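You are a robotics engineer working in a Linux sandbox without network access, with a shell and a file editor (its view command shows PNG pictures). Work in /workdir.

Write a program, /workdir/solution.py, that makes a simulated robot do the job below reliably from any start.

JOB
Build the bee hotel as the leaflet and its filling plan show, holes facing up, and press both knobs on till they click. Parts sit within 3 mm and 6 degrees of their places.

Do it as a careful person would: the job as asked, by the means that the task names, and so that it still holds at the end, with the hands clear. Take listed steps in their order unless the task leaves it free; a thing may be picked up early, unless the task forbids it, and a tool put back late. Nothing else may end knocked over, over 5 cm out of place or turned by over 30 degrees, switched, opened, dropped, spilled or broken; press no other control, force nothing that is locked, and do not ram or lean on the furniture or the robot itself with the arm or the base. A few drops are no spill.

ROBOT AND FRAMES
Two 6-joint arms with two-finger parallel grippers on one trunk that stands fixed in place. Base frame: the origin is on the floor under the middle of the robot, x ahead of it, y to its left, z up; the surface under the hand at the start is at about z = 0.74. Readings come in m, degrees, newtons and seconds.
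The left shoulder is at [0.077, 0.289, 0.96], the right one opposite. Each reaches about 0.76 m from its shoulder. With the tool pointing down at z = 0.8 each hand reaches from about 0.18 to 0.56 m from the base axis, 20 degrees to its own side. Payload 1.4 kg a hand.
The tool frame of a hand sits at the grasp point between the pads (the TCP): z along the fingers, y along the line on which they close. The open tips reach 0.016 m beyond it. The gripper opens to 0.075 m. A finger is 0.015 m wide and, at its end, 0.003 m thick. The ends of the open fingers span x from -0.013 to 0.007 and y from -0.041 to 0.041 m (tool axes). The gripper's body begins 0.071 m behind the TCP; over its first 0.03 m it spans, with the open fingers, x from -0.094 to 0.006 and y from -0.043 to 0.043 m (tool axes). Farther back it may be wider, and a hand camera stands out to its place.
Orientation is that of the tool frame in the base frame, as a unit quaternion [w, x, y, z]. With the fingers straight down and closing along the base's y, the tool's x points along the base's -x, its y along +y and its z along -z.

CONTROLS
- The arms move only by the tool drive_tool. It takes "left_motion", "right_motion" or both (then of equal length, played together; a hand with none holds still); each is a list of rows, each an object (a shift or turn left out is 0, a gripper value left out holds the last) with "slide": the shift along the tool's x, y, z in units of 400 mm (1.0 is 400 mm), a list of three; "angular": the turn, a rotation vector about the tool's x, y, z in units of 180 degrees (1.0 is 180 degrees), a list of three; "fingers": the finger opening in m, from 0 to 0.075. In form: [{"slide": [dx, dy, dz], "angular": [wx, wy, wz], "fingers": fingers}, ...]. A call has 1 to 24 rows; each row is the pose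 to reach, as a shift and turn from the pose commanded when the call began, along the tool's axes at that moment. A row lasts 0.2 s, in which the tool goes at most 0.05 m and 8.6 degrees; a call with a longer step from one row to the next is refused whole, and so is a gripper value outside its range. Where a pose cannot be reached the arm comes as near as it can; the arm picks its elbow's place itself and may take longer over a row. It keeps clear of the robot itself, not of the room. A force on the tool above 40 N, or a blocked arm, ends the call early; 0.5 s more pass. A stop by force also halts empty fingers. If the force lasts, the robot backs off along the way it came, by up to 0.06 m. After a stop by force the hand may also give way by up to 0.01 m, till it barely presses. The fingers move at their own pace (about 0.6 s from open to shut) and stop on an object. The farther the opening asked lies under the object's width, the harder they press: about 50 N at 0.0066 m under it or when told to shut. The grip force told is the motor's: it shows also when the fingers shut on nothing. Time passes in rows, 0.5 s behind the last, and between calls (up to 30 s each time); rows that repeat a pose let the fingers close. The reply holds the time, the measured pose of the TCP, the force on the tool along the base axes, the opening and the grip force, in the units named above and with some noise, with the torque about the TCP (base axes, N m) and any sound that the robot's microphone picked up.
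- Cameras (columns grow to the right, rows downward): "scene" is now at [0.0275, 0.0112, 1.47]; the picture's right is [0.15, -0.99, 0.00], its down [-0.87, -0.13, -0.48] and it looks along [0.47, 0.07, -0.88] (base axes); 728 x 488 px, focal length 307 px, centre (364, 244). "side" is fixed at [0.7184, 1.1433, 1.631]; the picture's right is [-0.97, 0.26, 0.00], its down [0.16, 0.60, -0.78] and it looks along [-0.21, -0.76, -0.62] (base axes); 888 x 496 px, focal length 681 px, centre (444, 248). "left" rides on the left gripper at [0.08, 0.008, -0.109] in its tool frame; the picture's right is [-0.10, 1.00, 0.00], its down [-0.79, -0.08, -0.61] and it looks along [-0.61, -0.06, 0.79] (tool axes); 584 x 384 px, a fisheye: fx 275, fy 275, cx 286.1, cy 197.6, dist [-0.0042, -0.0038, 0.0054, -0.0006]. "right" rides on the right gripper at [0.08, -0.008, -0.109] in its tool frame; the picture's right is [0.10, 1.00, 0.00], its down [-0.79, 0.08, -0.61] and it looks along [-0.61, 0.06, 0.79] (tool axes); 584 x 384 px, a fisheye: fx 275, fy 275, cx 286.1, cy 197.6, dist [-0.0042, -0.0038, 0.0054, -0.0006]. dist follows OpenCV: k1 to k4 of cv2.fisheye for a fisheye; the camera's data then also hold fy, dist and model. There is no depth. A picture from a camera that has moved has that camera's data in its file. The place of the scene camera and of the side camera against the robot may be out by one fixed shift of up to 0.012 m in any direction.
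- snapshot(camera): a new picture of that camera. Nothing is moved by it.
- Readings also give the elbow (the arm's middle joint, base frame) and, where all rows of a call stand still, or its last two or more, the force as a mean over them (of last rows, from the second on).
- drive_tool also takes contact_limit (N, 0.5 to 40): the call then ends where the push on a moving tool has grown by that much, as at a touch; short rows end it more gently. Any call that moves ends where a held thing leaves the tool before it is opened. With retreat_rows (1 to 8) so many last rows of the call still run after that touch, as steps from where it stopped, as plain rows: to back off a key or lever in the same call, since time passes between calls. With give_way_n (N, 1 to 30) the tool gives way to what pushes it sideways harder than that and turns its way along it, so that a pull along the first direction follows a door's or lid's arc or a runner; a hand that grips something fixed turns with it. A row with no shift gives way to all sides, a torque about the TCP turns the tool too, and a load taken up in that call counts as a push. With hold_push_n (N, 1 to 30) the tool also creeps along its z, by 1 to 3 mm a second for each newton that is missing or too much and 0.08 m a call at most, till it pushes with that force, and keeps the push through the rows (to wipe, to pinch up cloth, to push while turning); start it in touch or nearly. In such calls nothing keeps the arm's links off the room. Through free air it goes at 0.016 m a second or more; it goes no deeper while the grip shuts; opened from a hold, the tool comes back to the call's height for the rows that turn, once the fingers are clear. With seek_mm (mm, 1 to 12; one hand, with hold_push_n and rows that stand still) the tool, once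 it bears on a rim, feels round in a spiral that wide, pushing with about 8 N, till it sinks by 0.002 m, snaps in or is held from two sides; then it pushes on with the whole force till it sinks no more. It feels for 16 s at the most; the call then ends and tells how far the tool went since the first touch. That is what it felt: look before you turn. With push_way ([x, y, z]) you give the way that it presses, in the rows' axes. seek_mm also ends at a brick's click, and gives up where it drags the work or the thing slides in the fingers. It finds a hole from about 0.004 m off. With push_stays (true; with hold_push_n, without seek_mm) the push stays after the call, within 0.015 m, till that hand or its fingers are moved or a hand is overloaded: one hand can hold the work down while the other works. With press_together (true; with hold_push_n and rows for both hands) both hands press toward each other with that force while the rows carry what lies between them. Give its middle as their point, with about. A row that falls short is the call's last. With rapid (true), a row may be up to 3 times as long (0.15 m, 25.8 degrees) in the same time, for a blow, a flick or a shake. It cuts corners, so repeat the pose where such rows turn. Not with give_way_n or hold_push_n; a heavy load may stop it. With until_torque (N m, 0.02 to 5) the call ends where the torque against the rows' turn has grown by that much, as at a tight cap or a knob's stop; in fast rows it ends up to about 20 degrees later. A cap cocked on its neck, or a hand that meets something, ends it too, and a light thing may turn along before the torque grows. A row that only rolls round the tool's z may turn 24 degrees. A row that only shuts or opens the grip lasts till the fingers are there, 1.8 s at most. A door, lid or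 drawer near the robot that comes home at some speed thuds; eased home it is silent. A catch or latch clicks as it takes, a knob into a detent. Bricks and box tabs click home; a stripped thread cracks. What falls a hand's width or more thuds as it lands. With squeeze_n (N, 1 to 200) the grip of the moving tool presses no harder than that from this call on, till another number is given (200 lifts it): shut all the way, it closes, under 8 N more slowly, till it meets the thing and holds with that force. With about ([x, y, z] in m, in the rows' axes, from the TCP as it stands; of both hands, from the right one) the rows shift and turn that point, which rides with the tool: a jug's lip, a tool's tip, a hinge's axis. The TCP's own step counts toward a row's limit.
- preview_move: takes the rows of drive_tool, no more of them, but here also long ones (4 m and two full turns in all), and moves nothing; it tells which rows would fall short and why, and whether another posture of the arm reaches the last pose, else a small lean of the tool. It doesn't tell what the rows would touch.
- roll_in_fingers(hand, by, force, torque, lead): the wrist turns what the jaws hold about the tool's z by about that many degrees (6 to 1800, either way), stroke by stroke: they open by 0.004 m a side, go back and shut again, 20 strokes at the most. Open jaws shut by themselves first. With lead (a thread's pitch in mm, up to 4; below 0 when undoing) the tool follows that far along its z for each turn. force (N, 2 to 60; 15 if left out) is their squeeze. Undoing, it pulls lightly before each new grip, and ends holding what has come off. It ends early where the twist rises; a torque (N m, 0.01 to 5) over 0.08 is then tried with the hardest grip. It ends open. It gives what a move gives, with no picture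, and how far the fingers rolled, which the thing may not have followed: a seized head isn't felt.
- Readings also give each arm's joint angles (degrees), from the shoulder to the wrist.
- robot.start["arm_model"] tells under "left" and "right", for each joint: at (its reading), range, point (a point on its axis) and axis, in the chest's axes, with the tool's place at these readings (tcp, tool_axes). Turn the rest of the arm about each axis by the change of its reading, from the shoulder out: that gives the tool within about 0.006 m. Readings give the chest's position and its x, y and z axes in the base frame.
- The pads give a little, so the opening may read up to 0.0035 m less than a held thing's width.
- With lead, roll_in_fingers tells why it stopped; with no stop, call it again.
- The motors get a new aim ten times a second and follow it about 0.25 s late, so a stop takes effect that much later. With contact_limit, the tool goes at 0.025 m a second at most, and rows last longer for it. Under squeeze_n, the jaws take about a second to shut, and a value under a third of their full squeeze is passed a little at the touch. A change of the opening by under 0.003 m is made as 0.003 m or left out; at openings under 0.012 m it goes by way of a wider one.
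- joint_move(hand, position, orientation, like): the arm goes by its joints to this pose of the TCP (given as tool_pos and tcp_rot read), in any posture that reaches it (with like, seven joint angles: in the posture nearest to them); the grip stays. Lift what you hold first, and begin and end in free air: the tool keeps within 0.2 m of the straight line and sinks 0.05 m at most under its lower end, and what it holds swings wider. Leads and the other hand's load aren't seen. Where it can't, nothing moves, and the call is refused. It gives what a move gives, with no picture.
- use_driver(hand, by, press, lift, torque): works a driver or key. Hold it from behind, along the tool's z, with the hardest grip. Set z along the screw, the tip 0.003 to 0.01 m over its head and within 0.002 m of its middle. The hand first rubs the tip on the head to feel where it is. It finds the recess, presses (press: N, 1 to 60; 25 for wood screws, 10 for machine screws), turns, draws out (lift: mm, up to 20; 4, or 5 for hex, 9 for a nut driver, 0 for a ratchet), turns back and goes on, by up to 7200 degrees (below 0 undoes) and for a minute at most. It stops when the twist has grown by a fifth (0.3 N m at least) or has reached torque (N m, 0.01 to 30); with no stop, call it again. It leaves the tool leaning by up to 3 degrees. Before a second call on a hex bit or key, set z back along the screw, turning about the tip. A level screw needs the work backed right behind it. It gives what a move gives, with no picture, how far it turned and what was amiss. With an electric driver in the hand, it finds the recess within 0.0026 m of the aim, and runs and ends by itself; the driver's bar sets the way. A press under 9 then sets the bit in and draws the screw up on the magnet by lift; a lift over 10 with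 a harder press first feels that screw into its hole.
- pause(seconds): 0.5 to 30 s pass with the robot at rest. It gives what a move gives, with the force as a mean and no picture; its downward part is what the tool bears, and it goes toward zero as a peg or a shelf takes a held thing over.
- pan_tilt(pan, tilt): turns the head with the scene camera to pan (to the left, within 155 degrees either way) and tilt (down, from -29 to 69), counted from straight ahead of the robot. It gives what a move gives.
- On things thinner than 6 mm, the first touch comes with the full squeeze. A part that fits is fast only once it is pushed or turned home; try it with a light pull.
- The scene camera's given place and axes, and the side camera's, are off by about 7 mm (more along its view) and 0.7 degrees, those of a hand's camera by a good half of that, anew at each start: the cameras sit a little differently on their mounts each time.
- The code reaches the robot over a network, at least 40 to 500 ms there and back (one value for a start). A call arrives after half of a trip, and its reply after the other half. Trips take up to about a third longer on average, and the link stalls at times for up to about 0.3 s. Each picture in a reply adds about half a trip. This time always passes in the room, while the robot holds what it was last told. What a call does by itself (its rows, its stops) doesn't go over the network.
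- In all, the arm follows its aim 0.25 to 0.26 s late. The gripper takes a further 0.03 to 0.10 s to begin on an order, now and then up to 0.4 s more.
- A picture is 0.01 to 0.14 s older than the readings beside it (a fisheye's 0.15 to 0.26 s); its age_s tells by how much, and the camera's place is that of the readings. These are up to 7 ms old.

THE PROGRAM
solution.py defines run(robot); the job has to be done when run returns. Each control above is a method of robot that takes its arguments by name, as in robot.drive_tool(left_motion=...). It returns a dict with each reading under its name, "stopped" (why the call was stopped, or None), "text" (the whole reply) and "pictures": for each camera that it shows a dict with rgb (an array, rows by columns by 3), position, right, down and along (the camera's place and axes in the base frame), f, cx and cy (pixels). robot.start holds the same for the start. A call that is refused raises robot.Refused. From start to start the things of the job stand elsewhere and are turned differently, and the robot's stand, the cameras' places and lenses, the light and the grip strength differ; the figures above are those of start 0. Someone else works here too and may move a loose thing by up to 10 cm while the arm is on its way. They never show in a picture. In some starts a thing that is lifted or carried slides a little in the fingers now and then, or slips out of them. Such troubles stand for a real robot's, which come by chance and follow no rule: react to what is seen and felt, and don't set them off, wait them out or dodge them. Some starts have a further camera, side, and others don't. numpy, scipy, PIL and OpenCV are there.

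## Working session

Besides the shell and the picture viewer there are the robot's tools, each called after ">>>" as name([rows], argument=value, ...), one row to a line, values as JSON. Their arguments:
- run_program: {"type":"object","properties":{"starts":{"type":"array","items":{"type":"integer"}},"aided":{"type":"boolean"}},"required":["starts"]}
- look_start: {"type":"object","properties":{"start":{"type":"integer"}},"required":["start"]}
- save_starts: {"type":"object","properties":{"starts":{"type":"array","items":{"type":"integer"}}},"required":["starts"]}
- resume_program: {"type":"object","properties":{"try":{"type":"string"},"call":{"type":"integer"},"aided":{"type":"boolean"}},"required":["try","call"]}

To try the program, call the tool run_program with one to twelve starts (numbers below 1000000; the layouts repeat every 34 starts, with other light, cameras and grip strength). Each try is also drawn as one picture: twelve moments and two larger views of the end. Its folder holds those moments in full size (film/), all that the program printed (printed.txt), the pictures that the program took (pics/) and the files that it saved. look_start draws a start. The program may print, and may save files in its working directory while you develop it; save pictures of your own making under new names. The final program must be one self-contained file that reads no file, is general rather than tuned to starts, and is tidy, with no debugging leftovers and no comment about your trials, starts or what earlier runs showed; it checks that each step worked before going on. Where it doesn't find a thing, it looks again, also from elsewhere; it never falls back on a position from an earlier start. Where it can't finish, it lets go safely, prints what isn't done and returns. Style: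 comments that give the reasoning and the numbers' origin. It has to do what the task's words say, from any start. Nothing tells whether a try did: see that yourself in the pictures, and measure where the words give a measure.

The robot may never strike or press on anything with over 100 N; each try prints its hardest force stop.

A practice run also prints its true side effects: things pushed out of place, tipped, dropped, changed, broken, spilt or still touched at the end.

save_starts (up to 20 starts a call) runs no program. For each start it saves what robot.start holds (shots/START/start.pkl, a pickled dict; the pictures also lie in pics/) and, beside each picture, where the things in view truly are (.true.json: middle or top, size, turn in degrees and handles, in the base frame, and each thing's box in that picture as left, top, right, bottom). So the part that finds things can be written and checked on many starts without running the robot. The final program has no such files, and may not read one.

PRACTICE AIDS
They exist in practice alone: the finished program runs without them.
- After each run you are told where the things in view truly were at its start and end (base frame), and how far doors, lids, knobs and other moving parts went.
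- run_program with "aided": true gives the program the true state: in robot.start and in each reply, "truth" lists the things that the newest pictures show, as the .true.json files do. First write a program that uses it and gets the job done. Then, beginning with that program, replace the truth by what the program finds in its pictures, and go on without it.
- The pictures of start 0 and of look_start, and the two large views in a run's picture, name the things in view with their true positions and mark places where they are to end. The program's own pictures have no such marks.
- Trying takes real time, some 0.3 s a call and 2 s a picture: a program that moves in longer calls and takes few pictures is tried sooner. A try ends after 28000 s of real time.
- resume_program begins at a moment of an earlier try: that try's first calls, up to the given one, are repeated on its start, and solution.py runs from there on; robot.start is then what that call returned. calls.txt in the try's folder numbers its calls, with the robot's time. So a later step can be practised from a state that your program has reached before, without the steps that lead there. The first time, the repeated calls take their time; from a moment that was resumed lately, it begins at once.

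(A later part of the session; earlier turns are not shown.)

```bash
cd /workdir && cat src/30_shape.py src/40_view.py
```

```text
# ---------------------------------------------------------------------------------------------
# Shapes.  One description serves to find a thing by its edges, to tell what it hides, and to
# keep the hands off it.  Shapes are written in millimetres and kept in metres.
# ---------------------------------------------------------------------------------------------

UP = np.array([0.0, 0.0, 1.0])
EDGE_STEP = 4 * MM                              # five to eight pixels in a hand's picture


class Solid:
    """A convex body.  Where two solids of the same stuff meet flush, no edge shows."""

    def __init__(self, corners, stuff, sharp=True):
        self.corners, self.stuff = np.asarray(corners, float) * MM, stuff
        hull = ConvexHull(self.corners)
        self.planes = np.unique(hull.equations.round(7), axis=0)
        self.low, self.high = self.corners.min(0), self.corners.max(0)
        self.edges = []
        for i in range(len(hull.simplices) if sharp else 0):
            for k, j in enumerate(hull.neighbors[i]):
                normals = hull.equations[[i, j], :3]
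                if i < j and normals[0] @ normals[1] < 0.99:
                    self.edges.append(line(*self.corners[np.delete(hull.simplices[i], k)] / MM, *normals))

    def gaps(self, points):
        """Distances to the body: true over its faces and top edges, a little short elsewhere."""
        sides = self.planes[abs(self.planes[:, 2]) < 0.99]
        beside = (points @ sides[:, :3].T + sides[:, 3]).max(1)
        above = np.maximum(points[:, 2] - self.high[2], self.low[2] - points[:, 2])
        return np.where((beside > 0) & (above > 0), np.hypot(beside, above), np.maximum(beside, above))


def prism(outline, z0, z1, stuff, sharp=True):
    return Solid([(x, y, z) for x, y in outline for z in (z0, z1)], stuff, sharp)


def box(x0, x1, y0, y1, z0, z1, stuff, sharp=True):
    return prism([(x0, y0), (x1, y0), (x1, y1), (x0, y1)], z0, z1, stuff, sharp)


def around(count):
    angle = np.arange(count) * 2 * np.pi / count
    return np.c_[np.cos(angle), np.sin(angle), 0 * angle]


def cylinder(radius, z0, z1, stuff, at=(0, 0)):
    return prism(around(12)[:, :2] * radius + at, z0, z1, stuff, sharp=False)


def line(a, b, normal=UP, other=None):
    """Samples of an edge: (point, direction, the normals of the two faces that meet there)."""
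    a, b = np.asarray(a, float) * MM, np.asarray(b, float) * MM
    count = max(1, round(np.linalg.norm(b - a) / EDGE_STEP + 0.01))
    points = a + (b - a) * ((np.arange(count) + 0.5) / count)[:, None]
    return np.stack(np.broadcast_arrays(points, unit(b - a), normal, normal if other is None else other), 1)


def ring(radius, z, at=(0, 0), face=1, rim=False):
    """Samples of a level circle on a top (face 1), a side (0) or a bottom (-1), or on its rim."""
    out = around(max(8, 4 * round(radius / 2.3)))
    normal = UP * face if face else out
    return np.stack(np.broadcast_arrays((out * radius + [*at, z]) * MM, np.cross(UP, out),
                                        normal, out if rim else normal), 1)


def stack_planes(groups):
    most = max(len(planes) for planes in groups)
    return np.array([np.pad(planes, ((0, most - len(planes)), (0, 0)), "edge") for planes in groups])


def distances(planes, points):
    """How far each point lies outside each solid, by its farthest plane; below 0 is inside."""
    flat = points @ planes[..., :3].reshape(-1, 3).T + planes[..., 3].ravel()
    return flat.reshape(points.shape[:-1] + planes.shape[:2]).max(-1)


def hidden(planes, eye, points, margin):
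    """Which points are hidden from the eye by the solids, grown by the margin."""
    start = planes[..., :3] @ eye + planes[..., 3] - margin
    rate = ((points - eye) @ planes[..., :3].reshape(-1, 3).T).reshape((len(points),) + start.shape)
    crossing = -start / np.where(rate == 0, 1e-12, rate)
    enter, leave = np.where(rate < 0, crossing, 0).max(2), np.where(rate < 0, 1, crossing).min(2)
    return (np.maximum(enter, 0) < np.minimum(leave, 1)).any(1)


def clearance(bodies, points, radii=0.0):
    """The least gap (up to 30 mm) between the bodies and each set of balls along the last axis."""
    gaps, reach = np.full(points.shape[:-1], 30 * MM) + radii, np.max(radii) + 30 * MM
    for shape, T in bodies:
        corners = put(T, shape.corners)
        near = ((points > corners.min(0) - reach) & (points < corners.max(0) + reach)).all(-1)
        if near.any():
            local = put(inv(T), points[near])
            gaps[near] = np.min([gaps[near]] + [solid.gaps(local) for solid in shape.bulk], 0)
    return (gaps - radii).min(-1)


class Shape:
    """Solids, marks drawn on them, turned parts given as (centre, profile of radius and z), and
    sheer solids, which hide nothing but must not be hit."""

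    def __init__(self, solids, marks=(), turned=(), sheer=()):
        self.solids, self.turned = solids, turned
        self.planes = stack_planes([solid.planes for solid in solids])
        self.bulk = [*solids, *sheer]
        self.corners = np.vstack([solid.corners for solid in self.bulk])
        stuffs = np.array([solid.stuff for solid in solids] + [""])
        edges = list(marks)
        for solid in solids:
            for samples in solid.edges:
                # What fills the three other quarters round an edge tells whether it shows.
                point, _, a, b = np.swapaxes(samples, 0, 1)
                inside = distances(self.planes, point + 0.4 * MM * np.array([a - b, b - a, a + b])) < 0
                one, two, across = stuffs[np.where(inside.any(2), inside.argmax(2), -1)]
                free = (across == "") & (one != solid.stuff) & (two != solid.stuff)
                joint = (across != "") & (across != solid.stuff) & ((one == "") | (two == ""))
                edges.append(samples[free | joint])
        self.edges = np.concatenate(edges) if edges else np.zeros((0, 4, 3))

    def outline(self, eye):
        """Points and directions of the edges and contours that show from the eye."""
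        point, along, a, b = np.swapaxes(self.edges, 0, 1)
        faces = ((a * (eye - point)).sum(1) > 0) | ((b * (eye - point)).sum(1) > 0)
        points, directions = [point[faces]], [along[faces]]
        for at, profile in self.turned:
            at, profile = np.asarray(at) * MM, np.asarray(profile) * MM
            radius, z = ((profile[1:] + profile[:-1]) / 2).T
            narrowing = -np.divide(*np.diff(profile, axis=0).T)
            dx, dy = eye[:2] - at
            graze = (radius + narrowing * (z - eye[2])) / np.hypot(dx, dy)
            for side in (1, -1):
                angle = np.arctan2(dy, dx) + side * np.arccos(np.clip(graze, -1, 1))
                out = np.c_[np.cos(angle), np.sin(angle)]
                contour = np.c_[at + out * radius[:, None], z]
                points.append(contour[abs(graze) < 1])
                directions.append(unit(np.cross(np.c_[out, narrowing], contour - eye))[abs(graze) < 1])
        points, directions = np.vstack(points), np.vstack(directions)
        shows = np.linalg.norm(np.cross(directions, unit(points - eye)), axis=1) > 0.2
        shows &= ~hidden(self.planes, eye, points, -0.3 * MM)
        return points[shows], directions[shows]


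class Group:
    """Shapes at given poses, seen as one: a holder hardly shows under the parts that it holds."""

    def __init__(self, members):
        self.members = members
        self.planes = stack_planes([planes @ inv(T) for shape, T in members for planes in shape.planes])

    def outline(self, eye):
        outlines = [(shape.outline(put(inv(T), eye)), T) for shape, T in self.members]
        points = np.vstack([put(T, points) for (points, _), T in outlines])
        directions = np.vstack([directions @ T[:3, :3].T for (_, directions), T in outlines])
        shows = ~hidden(self.planes, eye, points, -0.3 * MM)
        return points[shows], directions[shows]


# ---------------------------------------------------------------------------------------------
# Pictures, and the fitting of a shape's edges to them.  Poses are in the camera's frame here
# (x to the picture's right, y down it, z ahead); their doubts are along the shape's own axes.
# ---------------------------------------------------------------------------------------------

def camera_pose(picture):
    u, _, v = np.linalg.svd(np.array([picture["right"], picture["down"], picture["along"]], float).T)
    return pose(picture["position"], u @ v)


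class View:
    def __init__(self, picture, camera=None):
        self.camera = camera
        self.focal = np.float32([picture["f"], picture.get("fy", picture["f"])])
        self.centre = np.float32([picture["cx"], picture["cy"]])
        self.fisheye = np.float32([1, *picture["dist"]])[::-1] if picture.get("model") == "fisheye" else None
        self.image = cv2.GaussianBlur(np.asarray(picture["rgb"], np.float32), (0, 0), 0.7)
        self.usable = np.zeros(self.image.shape[:2], bool)
        self.usable[4:-4, 4:-4] = True
        if self.fisheye is not None:            # its picture ends in black 290 pixels from the centre
            rows, columns = np.indices(self.usable.shape)
            self.usable &= np.hypot(columns - self.centre[0], rows - self.centre[1]) < 280
        self.fields = {}

    def project(self, points):
        if self.fisheye is None:
            return points[..., :2] / np.maximum(points[..., 2:], 1e-6) * self.focal + self.centre
        off = np.hypot(points[..., 0], points[..., 1]) + 1e-12
        angle = np.arctan2(off, points[..., 2])
        angle = angle * np.polyval(self.fisheye, np.minimum(angle * angle, 2))
        return points[..., :2] * (angle / off)[..., None] * self.focal + self.centre

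    def index(self, pixels):
        rows, columns = self.usable.shape
        return (np.clip(pixels[..., 1] + 0.5, 0, rows - 1).astype(int),
                np.clip(pixels[..., 0] + 0.5, 0, columns - 1).astype(int))

    def linearised(self, T, points, directions):
        """Pixels of edge points, the edges' normals, and how the pixels follow a small motion."""
        pixels = self.project(put(T, points))
        rate = np.stack([self.project(put(T, points + step)) - pixels for step in 1e-5 * np.eye(3)], -1) / 1e-5
        along = unit((rate @ directions[..., None])[..., 0])
        return pixels, along @ [[0, 1], [-1, 0]], np.concatenate([rate, np.cross(points[:, None], rate)], 2)

    def nearest_edges(self, pixels, normals, scatter):
        """Across each sample: how far off the likeliest edge lies, and its contrast."""
        across = np.arange(-2 * scatter - 3, 2 * scatter + 3.1, 0.5)
        along = normals @ [[0, 1], [-1, 0]]
        strip = (pixels[:, None, None] + normals[:, None, None] * across[:, None]
                 + along[:, None, None] * np.arange(-2, 3)[:, None, None]).astype(np.float32)
        colours = cv2.remap(self.image, strip.reshape(len(pixels), -1, 2), None, cv2.INTER_LINEAR)
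        colours = colours.reshape(strip.shape[:3] + (3,)).mean(1)
        contrast = np.linalg.norm(colours[:, 2:] - colours[:, :-2], axis=2)
        before, here, after, across = contrast[:, :-2], contrast[:, 1:-1], contrast[:, 2:], across[2:-2]
        appeal = ((here > before) & (here >= after)) * here / (here + 12) * np.exp(-(across / scatter) ** 2 / 4.5)
        best = np.arange(len(pixels)), appeal.argmax(1)
        bend = np.minimum(before - 2 * here + after, -1e-6)[best]
        offset = across[best[1]] + np.clip(0.25 * (before - after)[best] / bend, -0.25, 0.25)
        return offset, here[best] * (appeal[best] > 0)

    def edge_field(self, blur):
        """For eight directions, how much more edge there is near each pixel than around it."""
        if not self.fields:
            image = cv2.GaussianBlur(self.image, (0, 0), 0.8)
            gx, gy = cv2.Sobel(image, cv2.CV_32F, 1, 0) / 8, cv2.Sobel(image, cv2.CV_32F, 0, 1) / 8
            xx, xy, yy = (gx * gx).sum(2), (gx * gy).sum(2), (gy * gy).sum(2)
            strength, angle = np.sqrt(xx + yy), np.arctan2(2 * xy, xx - yy) / 2
            self.fields[0] = [strength / (strength + 5) * np.cos(angle - np.float32(k * np.pi / 8)) ** 8
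                              for k in range(8)]
        if blur not in self.fields:
            self.fields[blur] = self.usable * np.array([
                cv2.GaussianBlur(field, (0, 0), blur) - cv2.blur(field, (6 * blur + 13,) * 2)
                for field in self.fields[0]])
        return self.fields[blur]

    def showing(self, shape, T, screens):
        """The outline of a shape at T that lies in the picture and behind none of the screens."""
        points, directions = shape.outline(inv(T)[:3, 3])
        shows = self.usable[self.index(self.project(put(T, points)))]
        for screen, place, margin in screens:
            back = inv(place)
            shows[shows] = ~hidden(screen.planes, back[:3, 3], put(back @ T, points[shows]), margin)
        return points[shows], directions[shows]


FEWEST_SAMPLES = 12


def search(view, shape, T, doubt, screens):
    """The pose near T (doubt is its covariance) at which the outline lies best on edges."""
    points, directions = view.showing(shape, T, screens)
    if len(points) < FEWEST_SAMPLES:
        return T
    every = 1 + len(points) // 250
    points = points[::every]
    _, normals, rate = view.linearised(T, points, directions[::every])
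    way = np.round(np.arctan2(normals[:, 1], normals[:, 0]) / (np.pi / 8)).astype(int) % 8
    root = np.linalg.cholesky(doubt)
    sway = (rate @ root).reshape(-1, 6)
    size, axes = np.linalg.eigh(sway.T @ sway / len(points))
    size, root = np.sqrt(np.maximum(size, 1e-9)), root @ axes      # pixels for each deviation
    if size.max() < 1.5:
        return T
    random = np.random.default_rng(0)
    tries = random.normal(size=(3000, 6)) * np.where(size > 3, 1.2, 0.3)
    for blur in (5, 3, 2, 1)[0 if size.max() > 8 else 1:]:
        rows, columns = view.index(view.project(put(T @ motion(tries @ root.T), points).astype(np.float32)))
        score = view.edge_field(blur)[way, rows, columns].mean(1) * (1 - 0.01 * (tries ** 2).sum(1))
        best = tries[np.argsort(-score)[:25]]
        steps = random.normal(size=(1000, 6)) * np.minimum(0.6, 0.45 * blur / size)
        tries = np.vstack([best, np.repeat(best, 40, 0) + steps])
    return T @ motion(root @ best[0])


class Fit:
    """A shape's pose in a picture, by robust least squares on its edges and on what was expected.

    weight and pull are the normal equations of the edges alone, about the pose found; match is
    the share of the outline that lies on an edge.
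    """

    def __init__(self, view, shape, expected, doubt, screens=()):
        self.pose = search(view, shape, expected, doubt, screens)
        self.weight, self.pull, self.match, self.samples = np.zeros((6, 6)), np.zeros(6), 0.0, 0
        trust = np.linalg.inv(doubt)
        for scatter in (3, 2, 1.5, 1, 1):
            points, directions = view.showing(shape, self.pose, screens)
            self.samples = len(points)
            if self.samples < FEWEST_SAMPLES:
                self.match = 0.0
                return
            self.pixels, normals, rate = view.linearised(self.pose, points, directions)
            rate = (normals[:, None] @ rate)[:, 0]
            offset, contrast = view.nearest_edges(self.pixels, normals, scatter)
            back, step = motion_of(inv(self.pose) @ expected), np.zeros(6)
            for _ in range(4):
                # Faint edges (the grain is worth about 3 levels) and far ones count for little.
                share = contrast ** 2 / (contrast ** 2 + 36) / (1 + (2 * (offset - rate @ step) / scatter) ** 2) ** 2
                self.weight = rate.T @ (rate * share[:, None])
                step = np.linalg.solve(self.weight + trust, rate.T @ (share * offset) + trust @ back)
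            self.pose, offset = self.pose @ motion(step), offset - rate @ step
            self.pull = rate.T @ (share * offset)
            self.on_edge = (abs(offset) < 1) & (contrast > 4)
            self.match = self.on_edge.mean()
```

```bash
cd /workdir && cat src/50_things.py src/55_find.py src/60_map.py
```

```text
# ---------------------------------------------------------------------------------------------
# The kit, measured from pictures of it.  Each thing's origin is in the middle of its underside.
# The house's x points to its roof; a board's or the guard's x runs along it.
# ---------------------------------------------------------------------------------------------

TABLE = 0.74
FLOOR, RIM, POST_TOP, KNOB_SEAT, PEG_TOP = np.array([8, 68, 105, 117.7, 128.7]) * MM      # above the table
CELL_PITCH, PEG_OUT = 58 * MM, 106 * MM


def kind_of(name):
    return name.split()[0]


def house_shape():
    solids = [box(-95, 95, -95, 95, 0, 8, "wood"), box(-95, -81, -95, 95, 0, 68, "wood"),
              box(81, 95, -95, 95, 0, 68, "wood"), prism([(95, -97), (154, 0), (95, 97)], 0, 64.3, "gable")]
    dome = np.linspace(0.1, 1.5, 8)
    peg = [(4, z) for z in np.linspace(105, 126, 6)] + list(zip(2 + 2 * np.cos(dome), 126.7 + 2 * np.sin(dome)))
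    for s in (1, -1):
        # A side wall is its outer skin and the three lands between the grooves.
        solids += [box(-95, 95, s * 86.7, s * 95, 0, 68, "wood"), box(-11, 11, s * 95, s * 117, 0, 104.5, "wood")]
        solids += [box(a, b, s * 81, s * 95, 0, 68, "wood") for a, b in ((-95, -35.8), (-22.2, 22.2), (35.8, 95))]
        solids += [prism([(153.8, s * -0.4), (86.9, s * 109.3), (94.2, s * 113.8), (163.7, s * -0.4)], 0, 79.5, "roof"),
                   cylinder(4, 104.5, 128.7, "peg", (0, s * 106))]
    slot = [(107, -2.8, 64.3), (137, -2.8, 64.3), (137, 2.8, 64.3), (107, 2.8, 64.3)]
    return Shape(solids, [line(slot[i - 1], slot[i]) for i in range(4)], [((0, s * 106), peg) for s in (1, -1)])


def board_shape(half, back, notched, stuff):
    """A divider: its unbroken back lies at the height back, its notches open at the height notched."""
    return Shape([box(-half, half, -6, 6, back, 30, stuff)]
                 + [box(a, b, -6, 6, 30, notched, stuff) for a, b in ((-half, -36.2), (-21.8, 21.8), (36.2, half))])


RACK_SLOTS = {"long 1": -64.5, "long 2": -21.5, "short 1": 21.5, "short 2": 64.5}
IN_RACK = {name: pose([0, y * MM, 6 * MM]) for name, y in RACK_SLOTS.items()}


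def rack_shape():
    ends = np.r_[-85, (np.array([*RACK_SLOTS.values()])[:, None] + [-7.4, 7.4]).ravel(), 85]
    return Shape([box(-55, 55, -85, 85, 0, 6, "rack")]
                 + [box(s * 42, s * 56, a, b, 6, 23, "rack") for s in (1, -1) for a, b in ends.reshape(-1, 2)])


def square_filling(holes):
    return Shape([box(-22, 22, -22, 22, 0.5, 85, "filling")], [ring(r, 85, at) for r, at in holes])


def round_filling(radius, marks):
    return Shape([cylinder(21, 0, 85, "filling")], marks, [((0, 0), [(radius, z) for z in np.linspace(0, 85, 20)])])


def knob_shape():
    dome = np.linspace(0, np.pi / 2, 24)
    profile = [(12.1, z) for z in np.linspace(0, 11, 5)] + list(zip(1.6 + 10.6 * np.cos(dome), 13 + 10 * np.sin(dome)))
    return Shape([cylinder(10, 0, 18, "knob")], [ring(12, 0, face=-1, rim=True)], [((0, 0), profile)])


def guard_shape():
    return Shape([box(-118, 118, -11, 11, 1.5, 12.7, "guard"), box(-34, 34, -7.1, 7.1, 12.7, 28, "guard")],
                 [ring(4.5, 12.7, (s * 106, 0)) for s in (1, -1) for _ in range(3)],
                 sheer=[box(-89, 89, -89, 89, 0, 2, "mesh", sharp=False)])


def card_shape(half):
    """A sheet 297 mm high that leans back by 30 degrees on its stand."""
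    face, corners = (-0.87, 0, 0.5), [(0, -half, 0), (0, half, 0), (148, half, 257), (148, -half, 257)]
    return Shape([Solid(corners + [(150, -half, 0), (150, half, 0)], "card", sharp=False)],
                 [line(corners[i - 1], corners[i], face)[::3] for i in range(4)])


SHAPES = {
    "house": house_shape(), "rack": rack_shape(), "guard": guard_shape(), "knob": knob_shape(),
    "long": board_shape(86, 0, 60, "pale"), "short": board_shape(80, 60, 0, "dark"),
    "block": square_filling([(3.5 if i * j else 2.5, (13 * i, 13 * j)) for i in (-1, 0, 1) for j in (-1, 0, 1)]),
    "clay": square_filling([(4.5, (9.6 * i, 9.6 * j)) for i in (-1, 1) for j in (-1, 1)]),
    "log": round_filling(22.2, [ring(22.2, 0, face=-1, rim=True), ring(19.7, 85), ring(3.5, 85)]),
    "reeds": round_filling(21.6, [ring(21.1, 0, face=-1, rim=True), ring(20, 85, rim=True), ring(2.4, 85)]
                           + [ring(21.7, z, face=0) for z in (18, 23, 62, 67)]),
    "leaflet": card_shape(210), "plan": card_shape(110),
    # The robot's own deck, the room that it keeps free round each arm's foot, and the table.
    "robot": Shape([box(-70, 163, -425, 425, 810, 865, "robot", sharp=False)],
                   sheer=[cylinder(78, 865, 1100, "robot", (60, 300 * s)) for s in (1, -1)]
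                   + [box(0, 1000, -900, 900, 700, 740, "table", sharp=False)]),
}

# The hands' cameras on their mounts, as the task gives them; the true mounts are measured.
MOUNT = {hand: camera_pose({"position": [0.08, 0.008 * s, -0.11], "right": [-0.097 * s, 0.995, 0],
                            "down": [-0.787, -0.077 * s, -0.612], "along": [-0.609, -0.06 * s, 0.791]})
         for hand, s in SIDE.items()}


@functools.lru_cache(None)
def gripper_shape(opening):
    """In the tool's frame: the gripper, and the outlines that its camera sees of the fingers."""
    solids, marks = [box(-100, 8, -48, 48, -130, -57, "hand", sharp=False)], []
    for s in (1, -1):
        def finger(*points):                    # given as x, the distance out from the pad, and z
            return [(x, s * (opening / 2 / MM + out), z) for x, out, z in points]
        solids += [Solid(finger((7, 0, 16), (7, 2.3, 16), (-3, 0, 16), (-3, 2.3, 16), (7, 0, -14), (7, 7.6, -14),
                                (-29, 0, -14), (-29, 7.6, -14)), "hand", sharp=False),
                   Solid(finger((7, 0, -14), (7, 7.6, -14), (-29, 0, -14), (-29, 7.6, -14), (7, 4, -62), (7, 28, -62),
                                (-72, 4, -62), (-72, 22, -62)), "hand", sharp=False)]
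        for outline in (finger((7, 2.35, 15), (7, 5.1, 0), (7, 7.6, -14), (7.1, 14.2, -30), (7.1, 20.5, -45)),
                        finger((-4.9, 0, 12), (-18.9, 0.2, -2.5), (-46, 2.1, -32.5)),
                        finger((5.2, 0.6, 16), (5.2, 1, 16), (5.2, 1.3, 16), (5.2, 1.6, 16))):
            marks += [line(a, b, (1, 0, -1)) for a, b in zip(outline, outline[1:])]
    return Shape(solids), Shape([box(0, 1, 0, 1, -999, -998, "hand", sharp=False)], marks)


# ---------------------------------------------------------------------------------------------
# Finding things by their colours.  Light and colour cast differ, so every colour is taken
# against the table's blue, as the logarithms of red / green, green / blue and green.
# ---------------------------------------------------------------------------------------------

COLOURS = {"table": (0, 0, 0), "wood": (0.43, 0.6, 0.3), "dark": (0.55, 0.58, -0.1), "block": (0.52, 0.71, -0.05),
           "clay": (0.9, 0.45, -0.4), "reeds": (0.35, 0.98, 0), "sawn": (0.27, 0.37, 0.55), "log": (0.32, 0.34, 0),
           "green": (-0.3, 0.42, -0.1), "red": (1.17, 0.26, -0.5), "paper": (0.18, 0.22, 0.6)}
COLOUR_SCATTER = np.float32([0.09, 0.12, 0.6])              # shade changes the brightness most
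WORK_AREA = (0.16, 0.78), (-0.7, 0.7)                       # the table, short of the wall behind it


def patch(xs, ys, zs):
    return np.stack(np.meshgrid(xs, ys, zs), -1).reshape(-1, 3) * MM


def filling_pattern(top, side):
    """For a filling turned so that its x points away from the camera."""
    beside = np.vstack([patch([0], [-35, 35], [10, 45, 85]), patch([-36], [-12, 0, 12], [0]),
                        patch([36], [-12, 0, 12], [85])])
    return [(top, 0.5, np.vstack([around(8) * 15 * MM, around(4) * 7 * MM]) + UP * 85 * MM),
            (side, 0.5, patch([-13], [-12, 0, 12], [4, 18, 32, 46])), (side, -0.3, beside), ("table", 0.2, beside)]


def on_card(across, up):
    return patch([0], across, up) @ turn(1, 30 * DEG).T


def card_pattern(half):
    return [("paper", 0.5, on_card(np.linspace(8 - half, half - 8, 12), [8])),
            ("paper", 0.5, on_card([6 - half, half - 6], np.linspace(20, 280, 10))),
            ("paper", -0.4, on_card([-14 - half, half + 14], np.linspace(20, 280, 10))),
            ("paper", -0.4, patch([-14], np.linspace(-half, half, 12), [0]))]


def board_pattern(name, y=0, z=0):
    return [("wood" if kind_of(name) == "long" else "dark", 1,
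             patch([-76, -60, -46, -12, 0, 12, 46, 60, 76], [y], [z + 59]))]


def rack_pattern(dividers):
    tops = [(colour, 1 / len(dividers), points) for name in dividers
            for colour, _, points in board_pattern(name, RACK_SLOTS[name], 6)]
    return (tops or [("wood", 1, patch([-48, 48], [-78, -43, 0, 43, 78], [23]))]) + [
        ("table", 0.2, patch([-100, 100], [-64, -21, 21, 64], [65]))]


# A pattern lists (colour, weight, points): where a colour should show, or, below 0, should not.
PATTERNS = {
    "leaflet": card_pattern(210),
    "plan": [("green", 0.3, on_card([-30, 0, 30], [215]))] + [(c, 0.7 * w, at) for c, w, at in card_pattern(110)],
    "house": [("green", 0.5, np.array([(159 - 68 * abs(t), 111 * t, 79) for t in np.linspace(-0.95, 0.95, 14)]) * MM),
              ("wood", 0.5, np.vstack([patch([-88, 88, 105], [-60, -20, 20, 60], [68]),
                                       patch([-60, 0, 60], [-89, 89], [68])]))],
    "long": board_pattern("long") + [("wood", -1, patch([-100, 100], [-4, 4], [59]))],
    "short": board_pattern("short") + [("dark", -1, patch([-94, 94], [-4, 4], [59]))],
    "guard": [("green", 1, patch(np.linspace(-114, 114, 14), [0], [12])),
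              ("green", -0.5, np.vstack([patch([-135, 135], [-4, 4], [12]), patch([-90, 90], [-24, 24], [12])]))],
    "clay": filling_pattern("clay", "clay"), "reeds": filling_pattern("reeds", "reeds"),
    "log": filling_pattern("sawn", "log"), "block": filling_pattern("block", "block"),
    "knob": [("red", 1, patch([-4, 4], [-4, 4], [13])), ("red", -1, around(8) * 24 * MM + UP * 13 * MM)],
}


def table_points(step):
    return patch(*[np.arange(a / MM, b / MM, step) for a, b in WORK_AREA], [TABLE / MM])


def facing_away(points, eye):
    return pose(points, turn(2, np.arctan2(points[..., 1] - eye[1], points[..., 0] - eye[0])))


class Colours:
    """How much each pixel of a view looks like each colour.  Poses are in the base frame."""

    def __init__(self, view, camera):
        self.view, self.camera = view, camera
        table = self.pixels(table_points(15))
        light = np.log(view.image + 6)                      # the offset tames the grain in the dark
        samples = light[table][view.usable[table]]
        blueness = samples[:, 2] - samples[:, 0]
        light = light - np.median(samples[blueness > np.percentile(blueness, 90) - 0.1], 0)
        self.shades = light @ np.float32([[1, 0, 0], [-1, 1, 1], [0, -1, 0]]) / COLOUR_SCATTER
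        self.claimed = np.zeros(view.usable.shape, np.uint8)
        self.maps = {}

    def pixels(self, points):
        return self.view.index(self.view.project(put(inv(self.camera), points)))

    def likeness(self, colour, points):
        """From 0 to 1.  What cannot be seen, or belongs to a thing already found, says little."""
        if colour not in self.maps:
            off = self.shades - np.float32(COLOURS[colour]) / COLOUR_SCATTER
            self.maps[colour] = np.where(self.view.usable, np.exp(-(off * off).sum(2) / 2), 0.2)
        pixels = self.pixels(points)
        return np.minimum(self.maps[colour][pixels], 1 - 0.65 * self.claimed[pixels])

    def claim(self, shape, T):
        for solid in shape.solids:
            pixels = self.view.project(put(inv(self.camera) @ T, solid.corners))
            cv2.fillConvexPoly(self.claimed, cv2.convexHull(pixels.clip(-2e3, 2e3).round().astype(np.int32)), 1)

    def scores(self, pattern, poses):
        return sum(weight * self.likeness(colour, put(poses, points)).mean(-1) for colour, weight, points in pattern)

    def best(self, pattern, poses):
        """The likeliest of the poses, best first, and their scores.  The first colour sifts them."""
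        colour, _, points = pattern[0]
        first = self.likeness(colour, put(poses, points[::3])).mean(-1)
        poses = poses[np.argsort(-first)[:len(poses) // 12]]
        scores = self.scores(pattern, poses)
        order = np.argsort(-scores)[:1500]
        return poses[order], scores[order]
# ---------------------------------------------------------------------------------------------
# The map: where the arms, the cameras and the things truly are.  Every picture ties a camera to
# a thing, so one Kalman filter over all of them both finds the things and calibrates the arms.
# ---------------------------------------------------------------------------------------------

# The joints' zeros are off anew at each start: most at the wrist, which gives the task's
# "2 to 6 degrees" at the fingertips.
ZERO_DOUBT = np.array([0.8, 0.8, 0.8, 1.8, 1.8, 1.8]) * DEG


class Map:
    """A tree of poses.  Its roots are the base frame (None) and the two hands."""

    def __init__(self):
        self.parent, self.local, self.slot = {}, {}, {}
        self.cov = np.zeros((0, 0))
        self.angles, self.zero = {}, {}
        for hand in SIDE:
            self.angles[hand], self.zero[hand] = np.zeros(6), np.zeros(6)
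            self.allot(hand, np.diag(ZERO_DOUBT ** 2))

    def allot(self, name, doubt):
        if name not in self.slot:
            self.slot[name] = slice(len(self.cov), len(self.cov) + 6)
            self.cov = np.pad(self.cov, (0, 6))
        slot = self.slot[name]
        self.cov[slot] = self.cov[:, slot] = 0
        self.cov[slot, slot] = doubt

    def add(self, name, parent, T, doubt):
        """Enters a pose in its parent's frame, forgetting whatever was known of it."""
        self.parent[name], self.local[name] = parent, T
        self.allot(name, doubt)

    def loosen(self, name, doubt):
        self.cov[self.slot[name], self.slot[name]] += doubt

    def arm_moved(self, hand, angles):
        """The gears' play takes a new seat whenever a joint stirs, and flex grows with the way."""
        way = abs(angles - self.angles[hand])
        self.loosen(hand, np.diag((0.08 * DEG) ** 2 * (np.minimum(way / (0.5 * DEG), 1) + way / (25 * DEG))))
        self.angles[hand] = angles

    def pose(self, name):
        if name is None:
            return np.eye(4)
        if name in SIDE:
            return forward(name, self.angles[name] + self.zero[name])
        return self.pose(self.parent[name]) @ self.local[name]

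    def sway(self, name):
        """How the errors of all entries move this one, in the base frame."""
        sway = np.zeros((6, len(self.cov)))
        while name is not None and name not in SIDE:
            sway[:, self.slot[name]] = adjoint(self.pose(name))
            name = self.parent[name]
        if name is not None:
            sway[:, self.slot[name]] = joint_motions(name, self.angles[name] + self.zero[name])
        return sway

    def between(self, origin, name):
        """A pose as seen from the origin, and how the errors move it along its own axes."""
        T = self.pose(name)
        return inv(self.pose(origin)) @ T, adjoint(inv(T)) @ (self.sway(name) - self.sway(origin))

    def expect(self, origin, name):
        T, sway = self.between(origin, name)
        return T, sway @ self.cov @ sway.T

    def expect_at(self, origin, T):
        """The same for a pose that is given in the base frame."""
        sway = adjoint(inv(T)) @ self.sway(origin)
        return inv(self.pose(origin)) @ T, sway @ self.cov @ sway.T

    def hang(self, name, parent):
        """Gives an entry a new parent, as when it is gripped or let go, without moving it."""
        T, sway = self.between(parent, name)
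        change = np.eye(len(self.cov))
        change[self.slot[name]] = sway
        self.parent[name], self.local[name], self.cov = parent, T, change @ self.cov @ change.T

    def learn(self, origin, name, T, weight, pull=np.zeros(6)):
        """Takes in a measure of a pose, as normal equations (weight, pull) about T."""
        expected, sway = self.between(origin, name)
        gain = self.cov @ sway.T @ np.linalg.inv(np.eye(6) + weight @ sway @ self.cov @ sway.T)
        step = gain @ (weight @ motion_of(inv(expected) @ T) + pull)
        self.cov = self.cov - gain @ weight @ sway @ self.cov
        self.cov = (self.cov + self.cov.T) / 2
        for entry, slot in self.slot.items():
            if entry in SIDE:
                self.zero[entry] = self.zero[entry] + step[slot]
            else:
                self.local[entry] = self.local[entry] @ motion(step[slot])
```

```bash
cd /workdir && cat src/65_eyes.py src/70_arm.py
```

```text
# ---------------------------------------------------------------------------------------------
# Looking: keeps the map true to what the cameras show.
# ---------------------------------------------------------------------------------------------

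# Large things come first, since they hide the small ones and share their colours.
KIT = ["leaflet", "plan", "house", "rack", *RACK_SLOTS, "guard", "clay", "reeds 1", "reeds 2", "reeds 3",
       "log 1", "log 2", "block 1", "block 2", "block 3", "knob 1", "knob 2"]
SYMMETRY = {"long": 2, "short": 2, "guard": 2, "block": 4, "clay": 4, "log": 24, "reeds": 24, "knob": 24}
GOOD_MATCH = 0.55                               # true fits reach 0.7 to 0.95, false ones about 0.3


def is_small(name):
    return SYMMETRY.get(kind_of(name), 1) > 2


def on_table(name, shift, yaw):
    """The doubt of a thing that stands level, in millimetres and degrees."""
    return spread((shift, shift, 0.4), (0.2, 0.2, 0.2 if SYMMETRY.get(kind_of(name)) == 24 else yaw))


def best_fit(view, shape, expected, doubt, screens):
    """A square seen askew fits badly in many ways, so a doubtful yaw is tried in three steps."""
    if doubt[5, 5] < (15 * DEG) ** 2:
        return Fit(view, shape, expected, doubt, screens)
    narrower = np.diag([1, 1, 1, 1, 1, 10 * DEG / np.sqrt(doubt[5, 5])])
    return max((Fit(view, shape, expected @ pose(R=turn(2, yaw * DEG)), narrower @ doubt @ narrower, screens)
                for yaw in (0, 30, -30)), key=lambda fit: fit.match)


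class Eyes:
    def __init__(self, robot, world, arms):
        self.robot, self.world, self.arms = robot, world, arms
        self.known, self.seen_close = ["robot"], set()
        world.add("robot", None, np.eye(4), spread(0, 0))
        for hand in SIDE:                       # the mounts' errors are twice as large along the view
            world.add(hand + " camera", hand, MOUNT[hand], spread((4, 4, 8), 0.45))
        self.head_turned = True

    def turn_head(self, pan, tilt):
        self.robot.pan_tilt(pan=pan, tilt=tilt)
        self.head_turned = True

    def picture(self, camera):
        picture = self.robot.snapshot(camera=camera)["pictures"][camera]
        view = View(picture, camera + " camera")
        if camera == "scene" and self.head_turned:
            self.world.add(view.camera, None, camera_pose(picture), spread((10, 10, 15), 0.9))
            self.head_turned = False
        note_state(self)  #dbg
        return view

    def forget(self, name):
        if name in self.known:
            self.known.remove(name)

    def held_by(self, holder):
        return tuple(name for name in self.known if self.world.parent[name] == holder)

    def shape(self, name):
        parts = IN_RACK if name == "rack" and name not in self.known else {
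            part: self.world.local[part] for part in self.held_by(name)}
        own = SHAPES[kind_of(name)]
        return Group([(own, np.eye(4))] + [(SHAPES[kind_of(part)], T) for part, T in parts.items()]) if parts else own

    def bodies(self, without=()):
        return [(SHAPES[kind_of(name)], self.world.pose(name)) for name in self.known if name not in without]

    def screens(self, view, without):
        back = inv(self.world.pose(view.camera))
        grippers = [(gripper_shape(round(arm.width, 3))[0], arm.tool) for arm in self.arms.values()]
        return [(shape, back @ T, 1.5 * MM) for shape, T in self.bodies(without) + grippers]

    def take_in(self, view, name, fit):
        """No shape is modelled perfectly: a fit is held no truer than 0.6 % of its distance."""
        ray = np.r_[inv(fit.pose)[:3, 3], 0, 0, 0]
        blur = spread(0.15, 0.2) + 0.006 ** 2 * np.outer(ray, ray)
        soften = np.linalg.inv(np.eye(6) + fit.weight @ blur)
        self.world.learn(view.camera, name, fit.pose, soften @ fit.weight, soften @ fit.pull)

    def fit(self, view, name, leeway):
        expected, doubt = self.world.expect(view.camera, name)
        return best_fit(view, self.shape(name), expected, 2 * doubt + leeway + spread(0.7, 0.4),
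                        self.screens(view, (name, *self.held_by(name))))

    def measure(self, view, name, *leeways):
        """Looks for a thing where it is expected, and allowing for each of the leeways in which it
        may have shifted.  A shift is believed only if it fits clearly better."""
        best, best_leeway = self.fit(view, name, 0), 0
        for leeway in leeways:
            if best.match < 0.85:
                fit = self.fit(view, name, leeway)
                if fit.match > best.match + 0.06:
                    best, best_leeway = fit, leeway
        note_fit(self, view, name, best, best_leeway)  #dbg
        if best.match < GOOD_MATCH:
            return False
        self.world.loosen(name, best_leeway)
        self.take_in(view, name, best)
        self.seen_close.add(name)
        return True

    def measure_fingers(self, view, hand):
        """The fingers' outlines tell how the camera truly sits on its mount."""
        expected, doubt = self.world.expect(view.camera, hand)
        fit = Fit(view, gripper_shape(round(self.arms[hand].width, 4))[1], expected, doubt + spread(0.5, 0.3))
        note_fit(self, view, hand, fit, 0)  #dbg
        if fit.match >= GOOD_MATCH:
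            self.take_in(view, hand, fit)

    def measure_around(self, view):
        """Refines the things near a hand that only the scene camera has seen so far."""
        places = {name: self.world.between(view.camera, name)[0] for name in self.known[1:]}
        for name in sorted(places, key=lambda name: np.linalg.norm(places[name][:3, 3])):
            T = places[name]
            in_view = view.usable[view.index(view.project(T[:3, 3]))] and np.linalg.norm(T[:3, 3]) < 0.42
            if in_view and name not in (*self.seen_close, "leaflet", "plan") and not self.world.parent[name]:
                self.measure(view, name)

    def pattern(self, name):
        if name == "rack":
            return rack_pattern(self.held_by(name) if name in self.known else RACK_SLOTS)
        return PATTERNS[kind_of(name)]

    def still_there(self, view, colours, name):
        T = self.world.pose(name)
        T = facing_away(T[:3, 3], colours.camera[:3, 3]) if is_small(name) else T
        nearby = pose(patch([-5, 0, 5], [-5, 0, 5], [0])) @ T
        return colours.scores(self.pattern(name), nearby).max() > 0.4 and self.fit(view, name, spread(2, 1)).match > 0.5

    def find(self, view, colours, name, doubtful):
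        """Searches the whole table for a thing: by colour first, then by the edges of the best few."""
        if is_small(name):
            poses = facing_away(table_points(5), colours.camera[:3, 3])
        else:
            poses = pose(table_points(12)[:, None], turn(2, np.arange(0, 360, 10) * DEG)).reshape(-1, 4, 4)
        poses, scores = colours.best(self.pattern(name), poses)
        without = {*doubtful, *(part for holder in doubtful for part in self.held_by(holder))}
        middles = poses[:, None, :3, 3] + 16 * MM * UP
        free = (clearance(self.bodies(without), middles) > (6 if kind_of(name) == "knob" else 14) * MM) & (scores > 0.25)
        shape = self.shape(name)
        doubt = on_table(name, 6, 25 if is_small(name) else 4)
        best, best_merit = None, 0
        while free.any() and scores[free][0] + 0.6 > best_merit + 0.1:
            T, score = poses[free][0], scores[free][0]
            expected, camera_doubt = self.world.expect_at(view.camera, T)
            fit = best_fit(view, shape, expected, doubt + np.diag(np.diag(camera_doubt) * [0, 0, 1, 1, 1, 0]),
                           self.screens(view, without))
            if fit.match > GOOD_MATCH - 0.1 and score + 0.6 * fit.match > best_merit:
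                best, best_merit = (T, fit), score + 0.6 * fit.match
            free &= np.linalg.norm(poses[:, :3, 3] - T[:3, 3], axis=1) > 25 * MM
        if best is None:
            return False
        T, fit = best
        seen = self.world.pose(view.camera) @ fit.pose
        self.world.add(name, None, pose(T[:3, 3], turn(2, yaw_of(seen))), on_table(name, 100, 30))
        self.take_in(view, name, fit)
        self.seen_close.discard(name)
        note_fit(self, view, name, fit, best_merit)  #dbg
        if name == "rack" and name not in self.known:
            for divider, T in IN_RACK.items():              # a slot leaves a board a millimetre of play
                self.world.add(divider, name, T, spread((3, 0.8, 0.3), (1.5, 0.2, 0.5)))
                self.known.append(divider)
        if name not in self.known:
            self.known.append(name)
        return True

    def survey(self, camera="scene"):
        """Checks that all that stands on the table is where it was, and looks for what is not."""
        view = self.picture(camera)
        colours = Colours(view, self.world.pose(view.camera))
        doubtful = []
        for name in KIT:
            if name not in self.known or not (self.world.parent[name] or self.still_there(view, colours, name)):
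                doubtful.append(name)
            elif self.world.parent[name] not in doubtful:
                colours.claim(SHAPES[kind_of(name)], self.world.pose(name))
        for name in list(doubtful):
            in_rack = name in self.held_by("rack")
            if in_rack or self.find(view, colours, name, doubtful):
                doubtful.remove(name)
                colours.camera = self.world.pose(view.camera)
                for part in (name, *self.held_by(name)):
                    colours.claim(SHAPES[kind_of(part)], self.world.pose(part))
        return doubtful


# ---------------------------------------------------------------------------------------------
# Driving an arm.  Its joints are springs with friction, so each is told to go as much farther as
# friction and load will hold it back.  Moves are planned in the joints and end slowly, since a
# joint that arrives fast coasts on by a few millimetres.
# ---------------------------------------------------------------------------------------------

STIFFNESS = np.array([80, 80, 80, 10, 10, 10])              # N m per radian, from pressing on the table
FRICTION = np.array([0.28, 0.12, 0.42, 0.52, 0.58, 0.33]) * DEG      # the lag of a sliding joint
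SHOULDER_FRICTION = 2.1 * DEG                               # more for each metre that the hand is out
BACKLASH = np.array([0.14, 0, 0, 0, 0, 0]) * DEG            # gravity keeps the other gears seated
ROW_SHIFT, ROW_TURN = 0.036, 6 * DEG                        # short of a row's limits, to leave room for the lead
FAST, SLOW = 1.0, 0.1                                       # top speeds, in such rows


class Setback(Exception):
    """A step did not work out; the robot gets clear, looks afresh and goes on from what it sees."""


def paced(length, top):
    """Fractions of a way (its length in full rows) after each row: gentle off, gentler in."""
    count = 2
    while True:
        k = np.minimum(np.arange(count), 20)
        steps = np.minimum(top, np.minimum(0.08 * 1.8 ** k, 0.02 * 1.55 ** k[::-1]))
        if steps.sum() >= length:
            return np.cumsum(steps) / steps.sum()
        count += 1


class Arm:
    def __init__(self, robot, hand, world):
        self.robot, self.hand, self.world = robot, hand, world
        self.motors, self.seat, self.sounds = None, np.zeros(6), ""
        self.read(robot.start)
        self.aim, self.goal = self.motors, self.angles      # what the robot was told; where that should lead
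        self.lean = np.zeros(6)                             # the way each joint last slid, from -1 to 1
        self.in_step = False                                # whether the aim is known exactly
        self.weight, self.push = 0.0, 0.0                   # newtons borne, and pressed down with
        self.opening = min(self.width, 0.075)

    def read(self, reply):
        w, x, y, z = reply[self.hand + "_tcp_rot"]
        motors = inverse(self.hand, pose(reply[self.hand + "_tool_pos"], Rotation.from_quat([x, y, z, w]).as_matrix()))
        if self.motors is not None:
            self.seat = np.clip(self.seat + motors - self.motors, -BACKLASH, BACKLASH)
        self.motors, self.angles, self.reply = motors, motors - self.seat, reply
        self.width = reply[self.hand + "_width"]
        self.sounds += str(reply.get("heard") or "")
        self.world.arm_moved(self.hand, self.angles)

    @property
    def tool(self):
        return self.world.pose(self.hand)

    def angles_for(self, T):
        """The readings at which the tool truly is at T, or as near as the joints' ranges allow."""
        return np.clip(inverse(self.hand, T, 11 * DEG) - self.world.zero[self.hand], Q_LOW - DEG, Q_HIGH + DEG)

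    def lead(self, q, push):
        """How far ahead the joints are aimed: against friction, and to bear the load or to press."""
        lever = levers(self.hand, q, forward(self.hand, q)[:3, 3])
        friction = FRICTION + BACKLASH + [0, SHOULDER_FRICTION * abs(lever[2, 1]), 0, 0, 0, 0]
        return friction * self.lean + (self.weight - push) * lever[2] / STIFFNESS

    def follow(self, way, top=FAST, opening=None, touching=False):
        """Goes through the angles in way: from the reading, or, when touching, from the last goal."""
        way = np.vstack([self.goal if touching else self.angles, way])
        tools = forward(self.hand, way)
        turns = Rotation.from_matrix(tools[1:, :3, :3] @ np.swapaxes(tools[:-1, :3, :3], 1, 2)).magnitude()
        shifts = np.linalg.norm(np.diff(tools[:, :3, 3], axis=0), axis=1)
        lengths = np.r_[0, np.cumsum(np.maximum(shifts / ROW_SHIFT, turns / ROW_TURN) + 1e-6)]
        marks = paced(lengths[-1], top) * lengths[-1]
        aims, last = [], way[0]
        for q in np.transpose([np.interp(marks, lengths, joint) for joint in way.T]):
            self.lean = np.clip(self.lean + (q - last) / (0.05 * DEG), -1, 1)
            aims.append(q + self.lead(q, self.push))
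            last = q
        self.goal = last
        self.send(aims, opening)

    def press(self, push):
        """Changes the downward push by two newtons a row, and holds it for a moment."""
        pushes = np.linspace(self.push, push, 2 + int(abs(push - self.push) / 2))[1:]
        self.push = push
        self.send([self.goal + self.lead(self.goal, push) for push in (*pushes, push, push)])

    def send(self, aims, opening=None):
        self.opening = self.opening if opening is None else opening
        for first in range(0, len(aims), 24):
            some = aims[first:first + 24]
            steps = [motion_of(T) for T in inv(forward(self.hand, self.aim)) @ forward(self.hand, np.array(some))]
            rows = [{"slide": (step[:3] / 0.4).tolist(), "angular": (step[3:] / np.pi).tolist(),
                     "fingers": float(self.opening)} for step in steps]
            self.read(self.robot.drive_tool(**{self.hand + "_motion": rows}))
            self.aim = some[-1]
            if self.reply["stopped"] or "out of reach" in self.reply["text"]:
                note("SHORT", stopped=self.reply["stopped"], text=self.reply["text"][:200])  #dbg
                self.aim, self.goal, self.lean, self.push = self.motors, self.angles, np.zeros(6), 0.0
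                self.synchronise()
                raise Setback(f"the {self.hand} arm's move was cut short")

    def grip(self, opening):
        self.send([self.aim] * 3, opening)

    def synchronise(self):
        """Rows count from the last command, which only a move by the joints sets outright."""
        T = forward(self.hand, self.aim)
        x, y, z, w = Rotation.from_matrix(T[:3, :3]).as_quat().tolist()
        try:
            self.read(self.robot.joint_move(hand=self.hand, position=T[:3, 3].tolist(), orientation=[w, x, y, z],
                                            like=self.reply[self.hand + "_joint angles"]))
            self.in_step = True
        except self.robot.Refused:
            self.in_step = False
```

```bash
cd /workdir && cat src/80_plan.py; cat dev/mk.sh dev/opt.py dev/rec.py dev/ed.py
```

```text
# ---------------------------------------------------------------------------------------------
# Planning grips.  A grip is the tool's pose in the part's frame.  Its pitch and hand must serve
# both where the part is taken and where it goes; its yaw may differ by the part's symmetry.
# ---------------------------------------------------------------------------------------------

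SAFE_HEIGHT = TABLE + 150 * MM                  # clears the knobs on their pegs by a centimetre
PITCHES = np.array([-15, -5, 5, 15, 24, 32, 40, 48, 57]) * DEG
PAD = np.array([-1, 0, 7]) * MM                 # the middle of the pads' ends
TIPS = np.array([[-3, 0, 16], [7, 0, 16]]) * MM

# For each kind: its width, the fingertips' height on it, and its weight in newtons.  The heights
# keep the tips 3 to 5 mm over what lies below them: the house's rim, the guard's bar, the table.
GRIPPING = {"long": (12 * MM, 38 * MM, 0.7), "short": (12 * MM, 38 * MM, 0.7), "guard": (14.2 * MM, 16 * MM, 0.7),
            "block": (44 * MM, 65 * MM, 1.0), "clay": (44 * MM, 65 * MM, 2.0), "log": (44 * MM, 65 * MM, 0.8),
            "reeds": (43 * MM, 65 * MM, 0.4), "knob": (24 * MM, 3 * MM, 0.1)}
TAKE_GAP, LEAVE_GAP = 9 * MM, 2.5 * MM          # between a pad and the part, coming and going


def symmetries(name):
    count = SYMMETRY[kind_of(name)]
    return pose(R=turn(2, np.arange(count) * 2 * np.pi / count))


def grips_for(name):
    """By pitch and by yaw."""
    R = tool_turned(0, PITCHES)
    height = GRIPPING[kind_of(name)][1] - (R @ TIPS.T)[:, 2].min(-1)
    return symmetries(name) @ pose(np.c_[-(R @ PAD)[:, :2], height], R)[:, None]


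def hand_balls(opening):
    """The hand as balls in the tool's frame: the camera, the body and the fingers' edges.  The
    tips are left out, since the grip's height already keeps them off what lies below."""
    balls = [(80, 0, -110, 27), (52, 0, -125, 20), (22, 0, -135, 22)]
    balls += [(x, y, z, 18) for x in (-78, -45, -12) for y in (-27, 0, 27) for z in (-89, -125)]
    for z, back, out in ((3, -14, 4.6), (-5, -21, 6), (-14, -29, 7.6), (-30, -44, 14), (-46, -58, 21), (-62, -72, 28)):
        balls += [(x, s * (opening / 2 / MM + out), z, 0) for x in np.linspace(back, 7, 3) for s in (1, -1)]
    balls = np.array(balls) * MM
    return balls[:, :3], balls[:, 3]


def part_points(name):
    """Points round the underside of a part, which is what may strike as it is carried."""
    corners = SHAPES[kind_of(name)].corners
    rim = corners[ConvexHull(corners[:, :2]).vertices] * [1, 1, 0]
    return np.vstack([rim, (rim + np.roll(rim, 1, 0)) / 2])


def hand_clearance(bodies, tools, opening):
    points, radii = hand_balls(opening)
    return clearance(bodies, put(tools, points), radii)


def backed_off(tools, distance):
    return pose(-tools[..., :3, 2] * np.asarray(distance)[..., None]) @ tools


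def way_out(tools, count=10):
    """Back along the fingers, in even steps, till their tips are at the safe height."""
    distance = np.maximum(SAFE_HEIGHT + 17 * MM - tools[..., 2, 3], 0.04) / -tools[..., 2, 2]
    return backed_off(tools[..., None, :, :], distance[..., None] * np.linspace(0, 1, count))


def way_up(tools, bottom, count=10):
    """Straight up, till the underside of the held part is at the safe height."""
    return pose(np.linspace(0, SAFE_HEIGHT - bottom, count)[:, None] * UP) @ tools[..., None, :, :]


def rate(hand, name, place, grips, bodies, gap, straight):
    """The worst margin, in millimetres of room or degrees of joint range, that each grip has at a
    place: on the empty hand's way, and on the loaded one's, which must begin with a straight rise."""
    tools = place @ grips
    margin = np.minimum(slack(inverse(hand, tools)), slack(inverse(hand, shifted(tools, UP * straight)))) / DEG
    some = margin > 0
    if some.any():
        width = GRIPPING[kind_of(name)][0]
        empty = forward(hand, nearest_angles(hand, way_out(tools[some])))
        loaded = forward(hand, nearest_angles(hand, way_up(tools[some], place[2, 3])))
        parts = loaded @ inv(grips[some])[:, None]
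        risen = parts[..., 2, 3] > place[2, 3] + straight + 10 * MM
        room = np.minimum(hand_clearance(bodies, empty, width + 2 * gap), hand_clearance(bodies, loaded, width))
        room = np.where(risen, np.minimum(room, clearance(bodies, put(parts, part_points(name))) + 4 * MM), room)
        margin[some] = np.minimum(margin[some], room.min(-1) / MM)
    return margin


def merit(margin):
    """More than 14 mm or degrees of margin is no better; a pitch near 15 degrees suits the fingers."""
    return np.minimum(margin, 14) - 0.03 * abs(PITCHES / DEG - 15)[:, None]


def travel(hand, start, end, bodies, load):
    """A way in the joints between two high poses that does not sag, drawn in if it must be."""
    best, best_room = None, -np.inf
    for drawn in (0, 0.08, 0.16):
        way = np.linspace(start, end, 30)
        tools = forward(hand, way)
        arc = np.sin(np.linspace(0, np.pi, 30))
        tools[:, 2, 3] = np.maximum(tools[:, 2, 3], np.linspace(*tools[[0, -1], 2, 3], 30)) + arc * drawn / 4
        tools[:, :2, 3] -= (arc * drawn)[:, None] * unit(tools[:, :2, 3] - arm_base(hand)[:2])
        way[1:-1] = nearest_angles(hand, tools[1:-1])
        tools = forward(hand, way[3:-3])
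        room = min(hand_clearance(bodies, tools, 0.06).min(), clearance(bodies, put(tools, load)).min())
        if room > best_room:
            best, best_room = way, room
        if room > 7 * MM:
            break
    return best


#!/bin/bash
# mk.sh [extra dev files]: builds solution.py with the recorder
cd /workdir; cat src/*.py "$@" dev/opt.py dev/rec.py > solution.py; python3 -c "import ast;ast.parse(open('solution.py').read())"
DBG = {}
def _setup(robot):
    pass


# ---- development only: records every call for offline replay
import pickle as _pk, traceback as _tb, time as _tm
_REC = None
def note(tag, **kw):
    if _REC is not None: _REC.log.append(dict(name='note', tag_=tag, kw=kw))
def note_fit(eyes, view, name, fit, lw):
    note('fit', name=name, match=round(float(fit.match), 2), n=fit.samples, lw=bool(np.ndim(lw)), pic=_REC.npic,
         _px=getattr(fit, 'pixels', np.zeros((0, 2))).astype(np.float32), _on=getattr(fit, 'on_edge', None), _pose=fit.pose, _cam=view.camera)
def note_state(eyes):
    w = eyes.world
    note('state', _w=dict(parent=dict(w.parent), local=dict(w.local), slot=dict(w.slot), cov=w.cov.astype(np.float32), angles=dict(w.angles), zero=dict(w.zero)),
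         _known=list(eyes.known), _close=set(eyes.seen_close), _width={h: a.width for h, a in eyes.arms.items()}, _pic=_REC.npic)
class _Rec:
    def __init__(s, robot):
        s.r = robot; s.start = robot.start; s.Refused = robot.Refused; s.log = []; s.npic = 0; s.add('start', {}, robot.start); s.t0=_tm.time()
    def add(s, name, kw, rep):
        d = dict(rep); d['pictures'] = {c: {k: v for k, v in p.items() if k != 'rgb'} for c, p in rep.get('pictures', {}).items()}
        s.npic += name == 'snapshot'
        s.log.append(dict(name=name, kw=kw, rep=d, wall=_tm.time()))
    def __getattr__(s, name):
        f = getattr(s.r, name)
        def call(**kw):
            try: rep = f(**kw)
            except s.Refused as e:
                s.log.append(dict(name=name, kw=kw, refused=str(e))); raise
            s.add(name, kw, rep); return rep
        return call
_run = run
def run(robot):
    global _REC
    _REC = rec = _Rec(robot)
    _setup(robot)
    try: _run(rec)
    except Exception:
        note('EXC', text=_tb.format_exc()); raise
    finally:
        _pk.dump(rec.log, open('log.pkl', 'wb'))
import os
os.chdir('/workdir')
def sub(f,a,b,c=1):
    f=[x for x in os.listdir('src') if x.startswith(str(f))][0];f='src/'+f
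    s=open(f).read(); assert a in s,(f,a); open(f,'w').write(s.replace(a,b,c))
def between(f,a,b,new):
    f=[x for x in os.listdir('src') if x.startswith(str(f))][0];f='src/'+f
    s=open(f).read(); i=s.index(a); j=s.index(b,i) if b else len(s); open(f,'w').write(s[:i]+new+s[j:])
```

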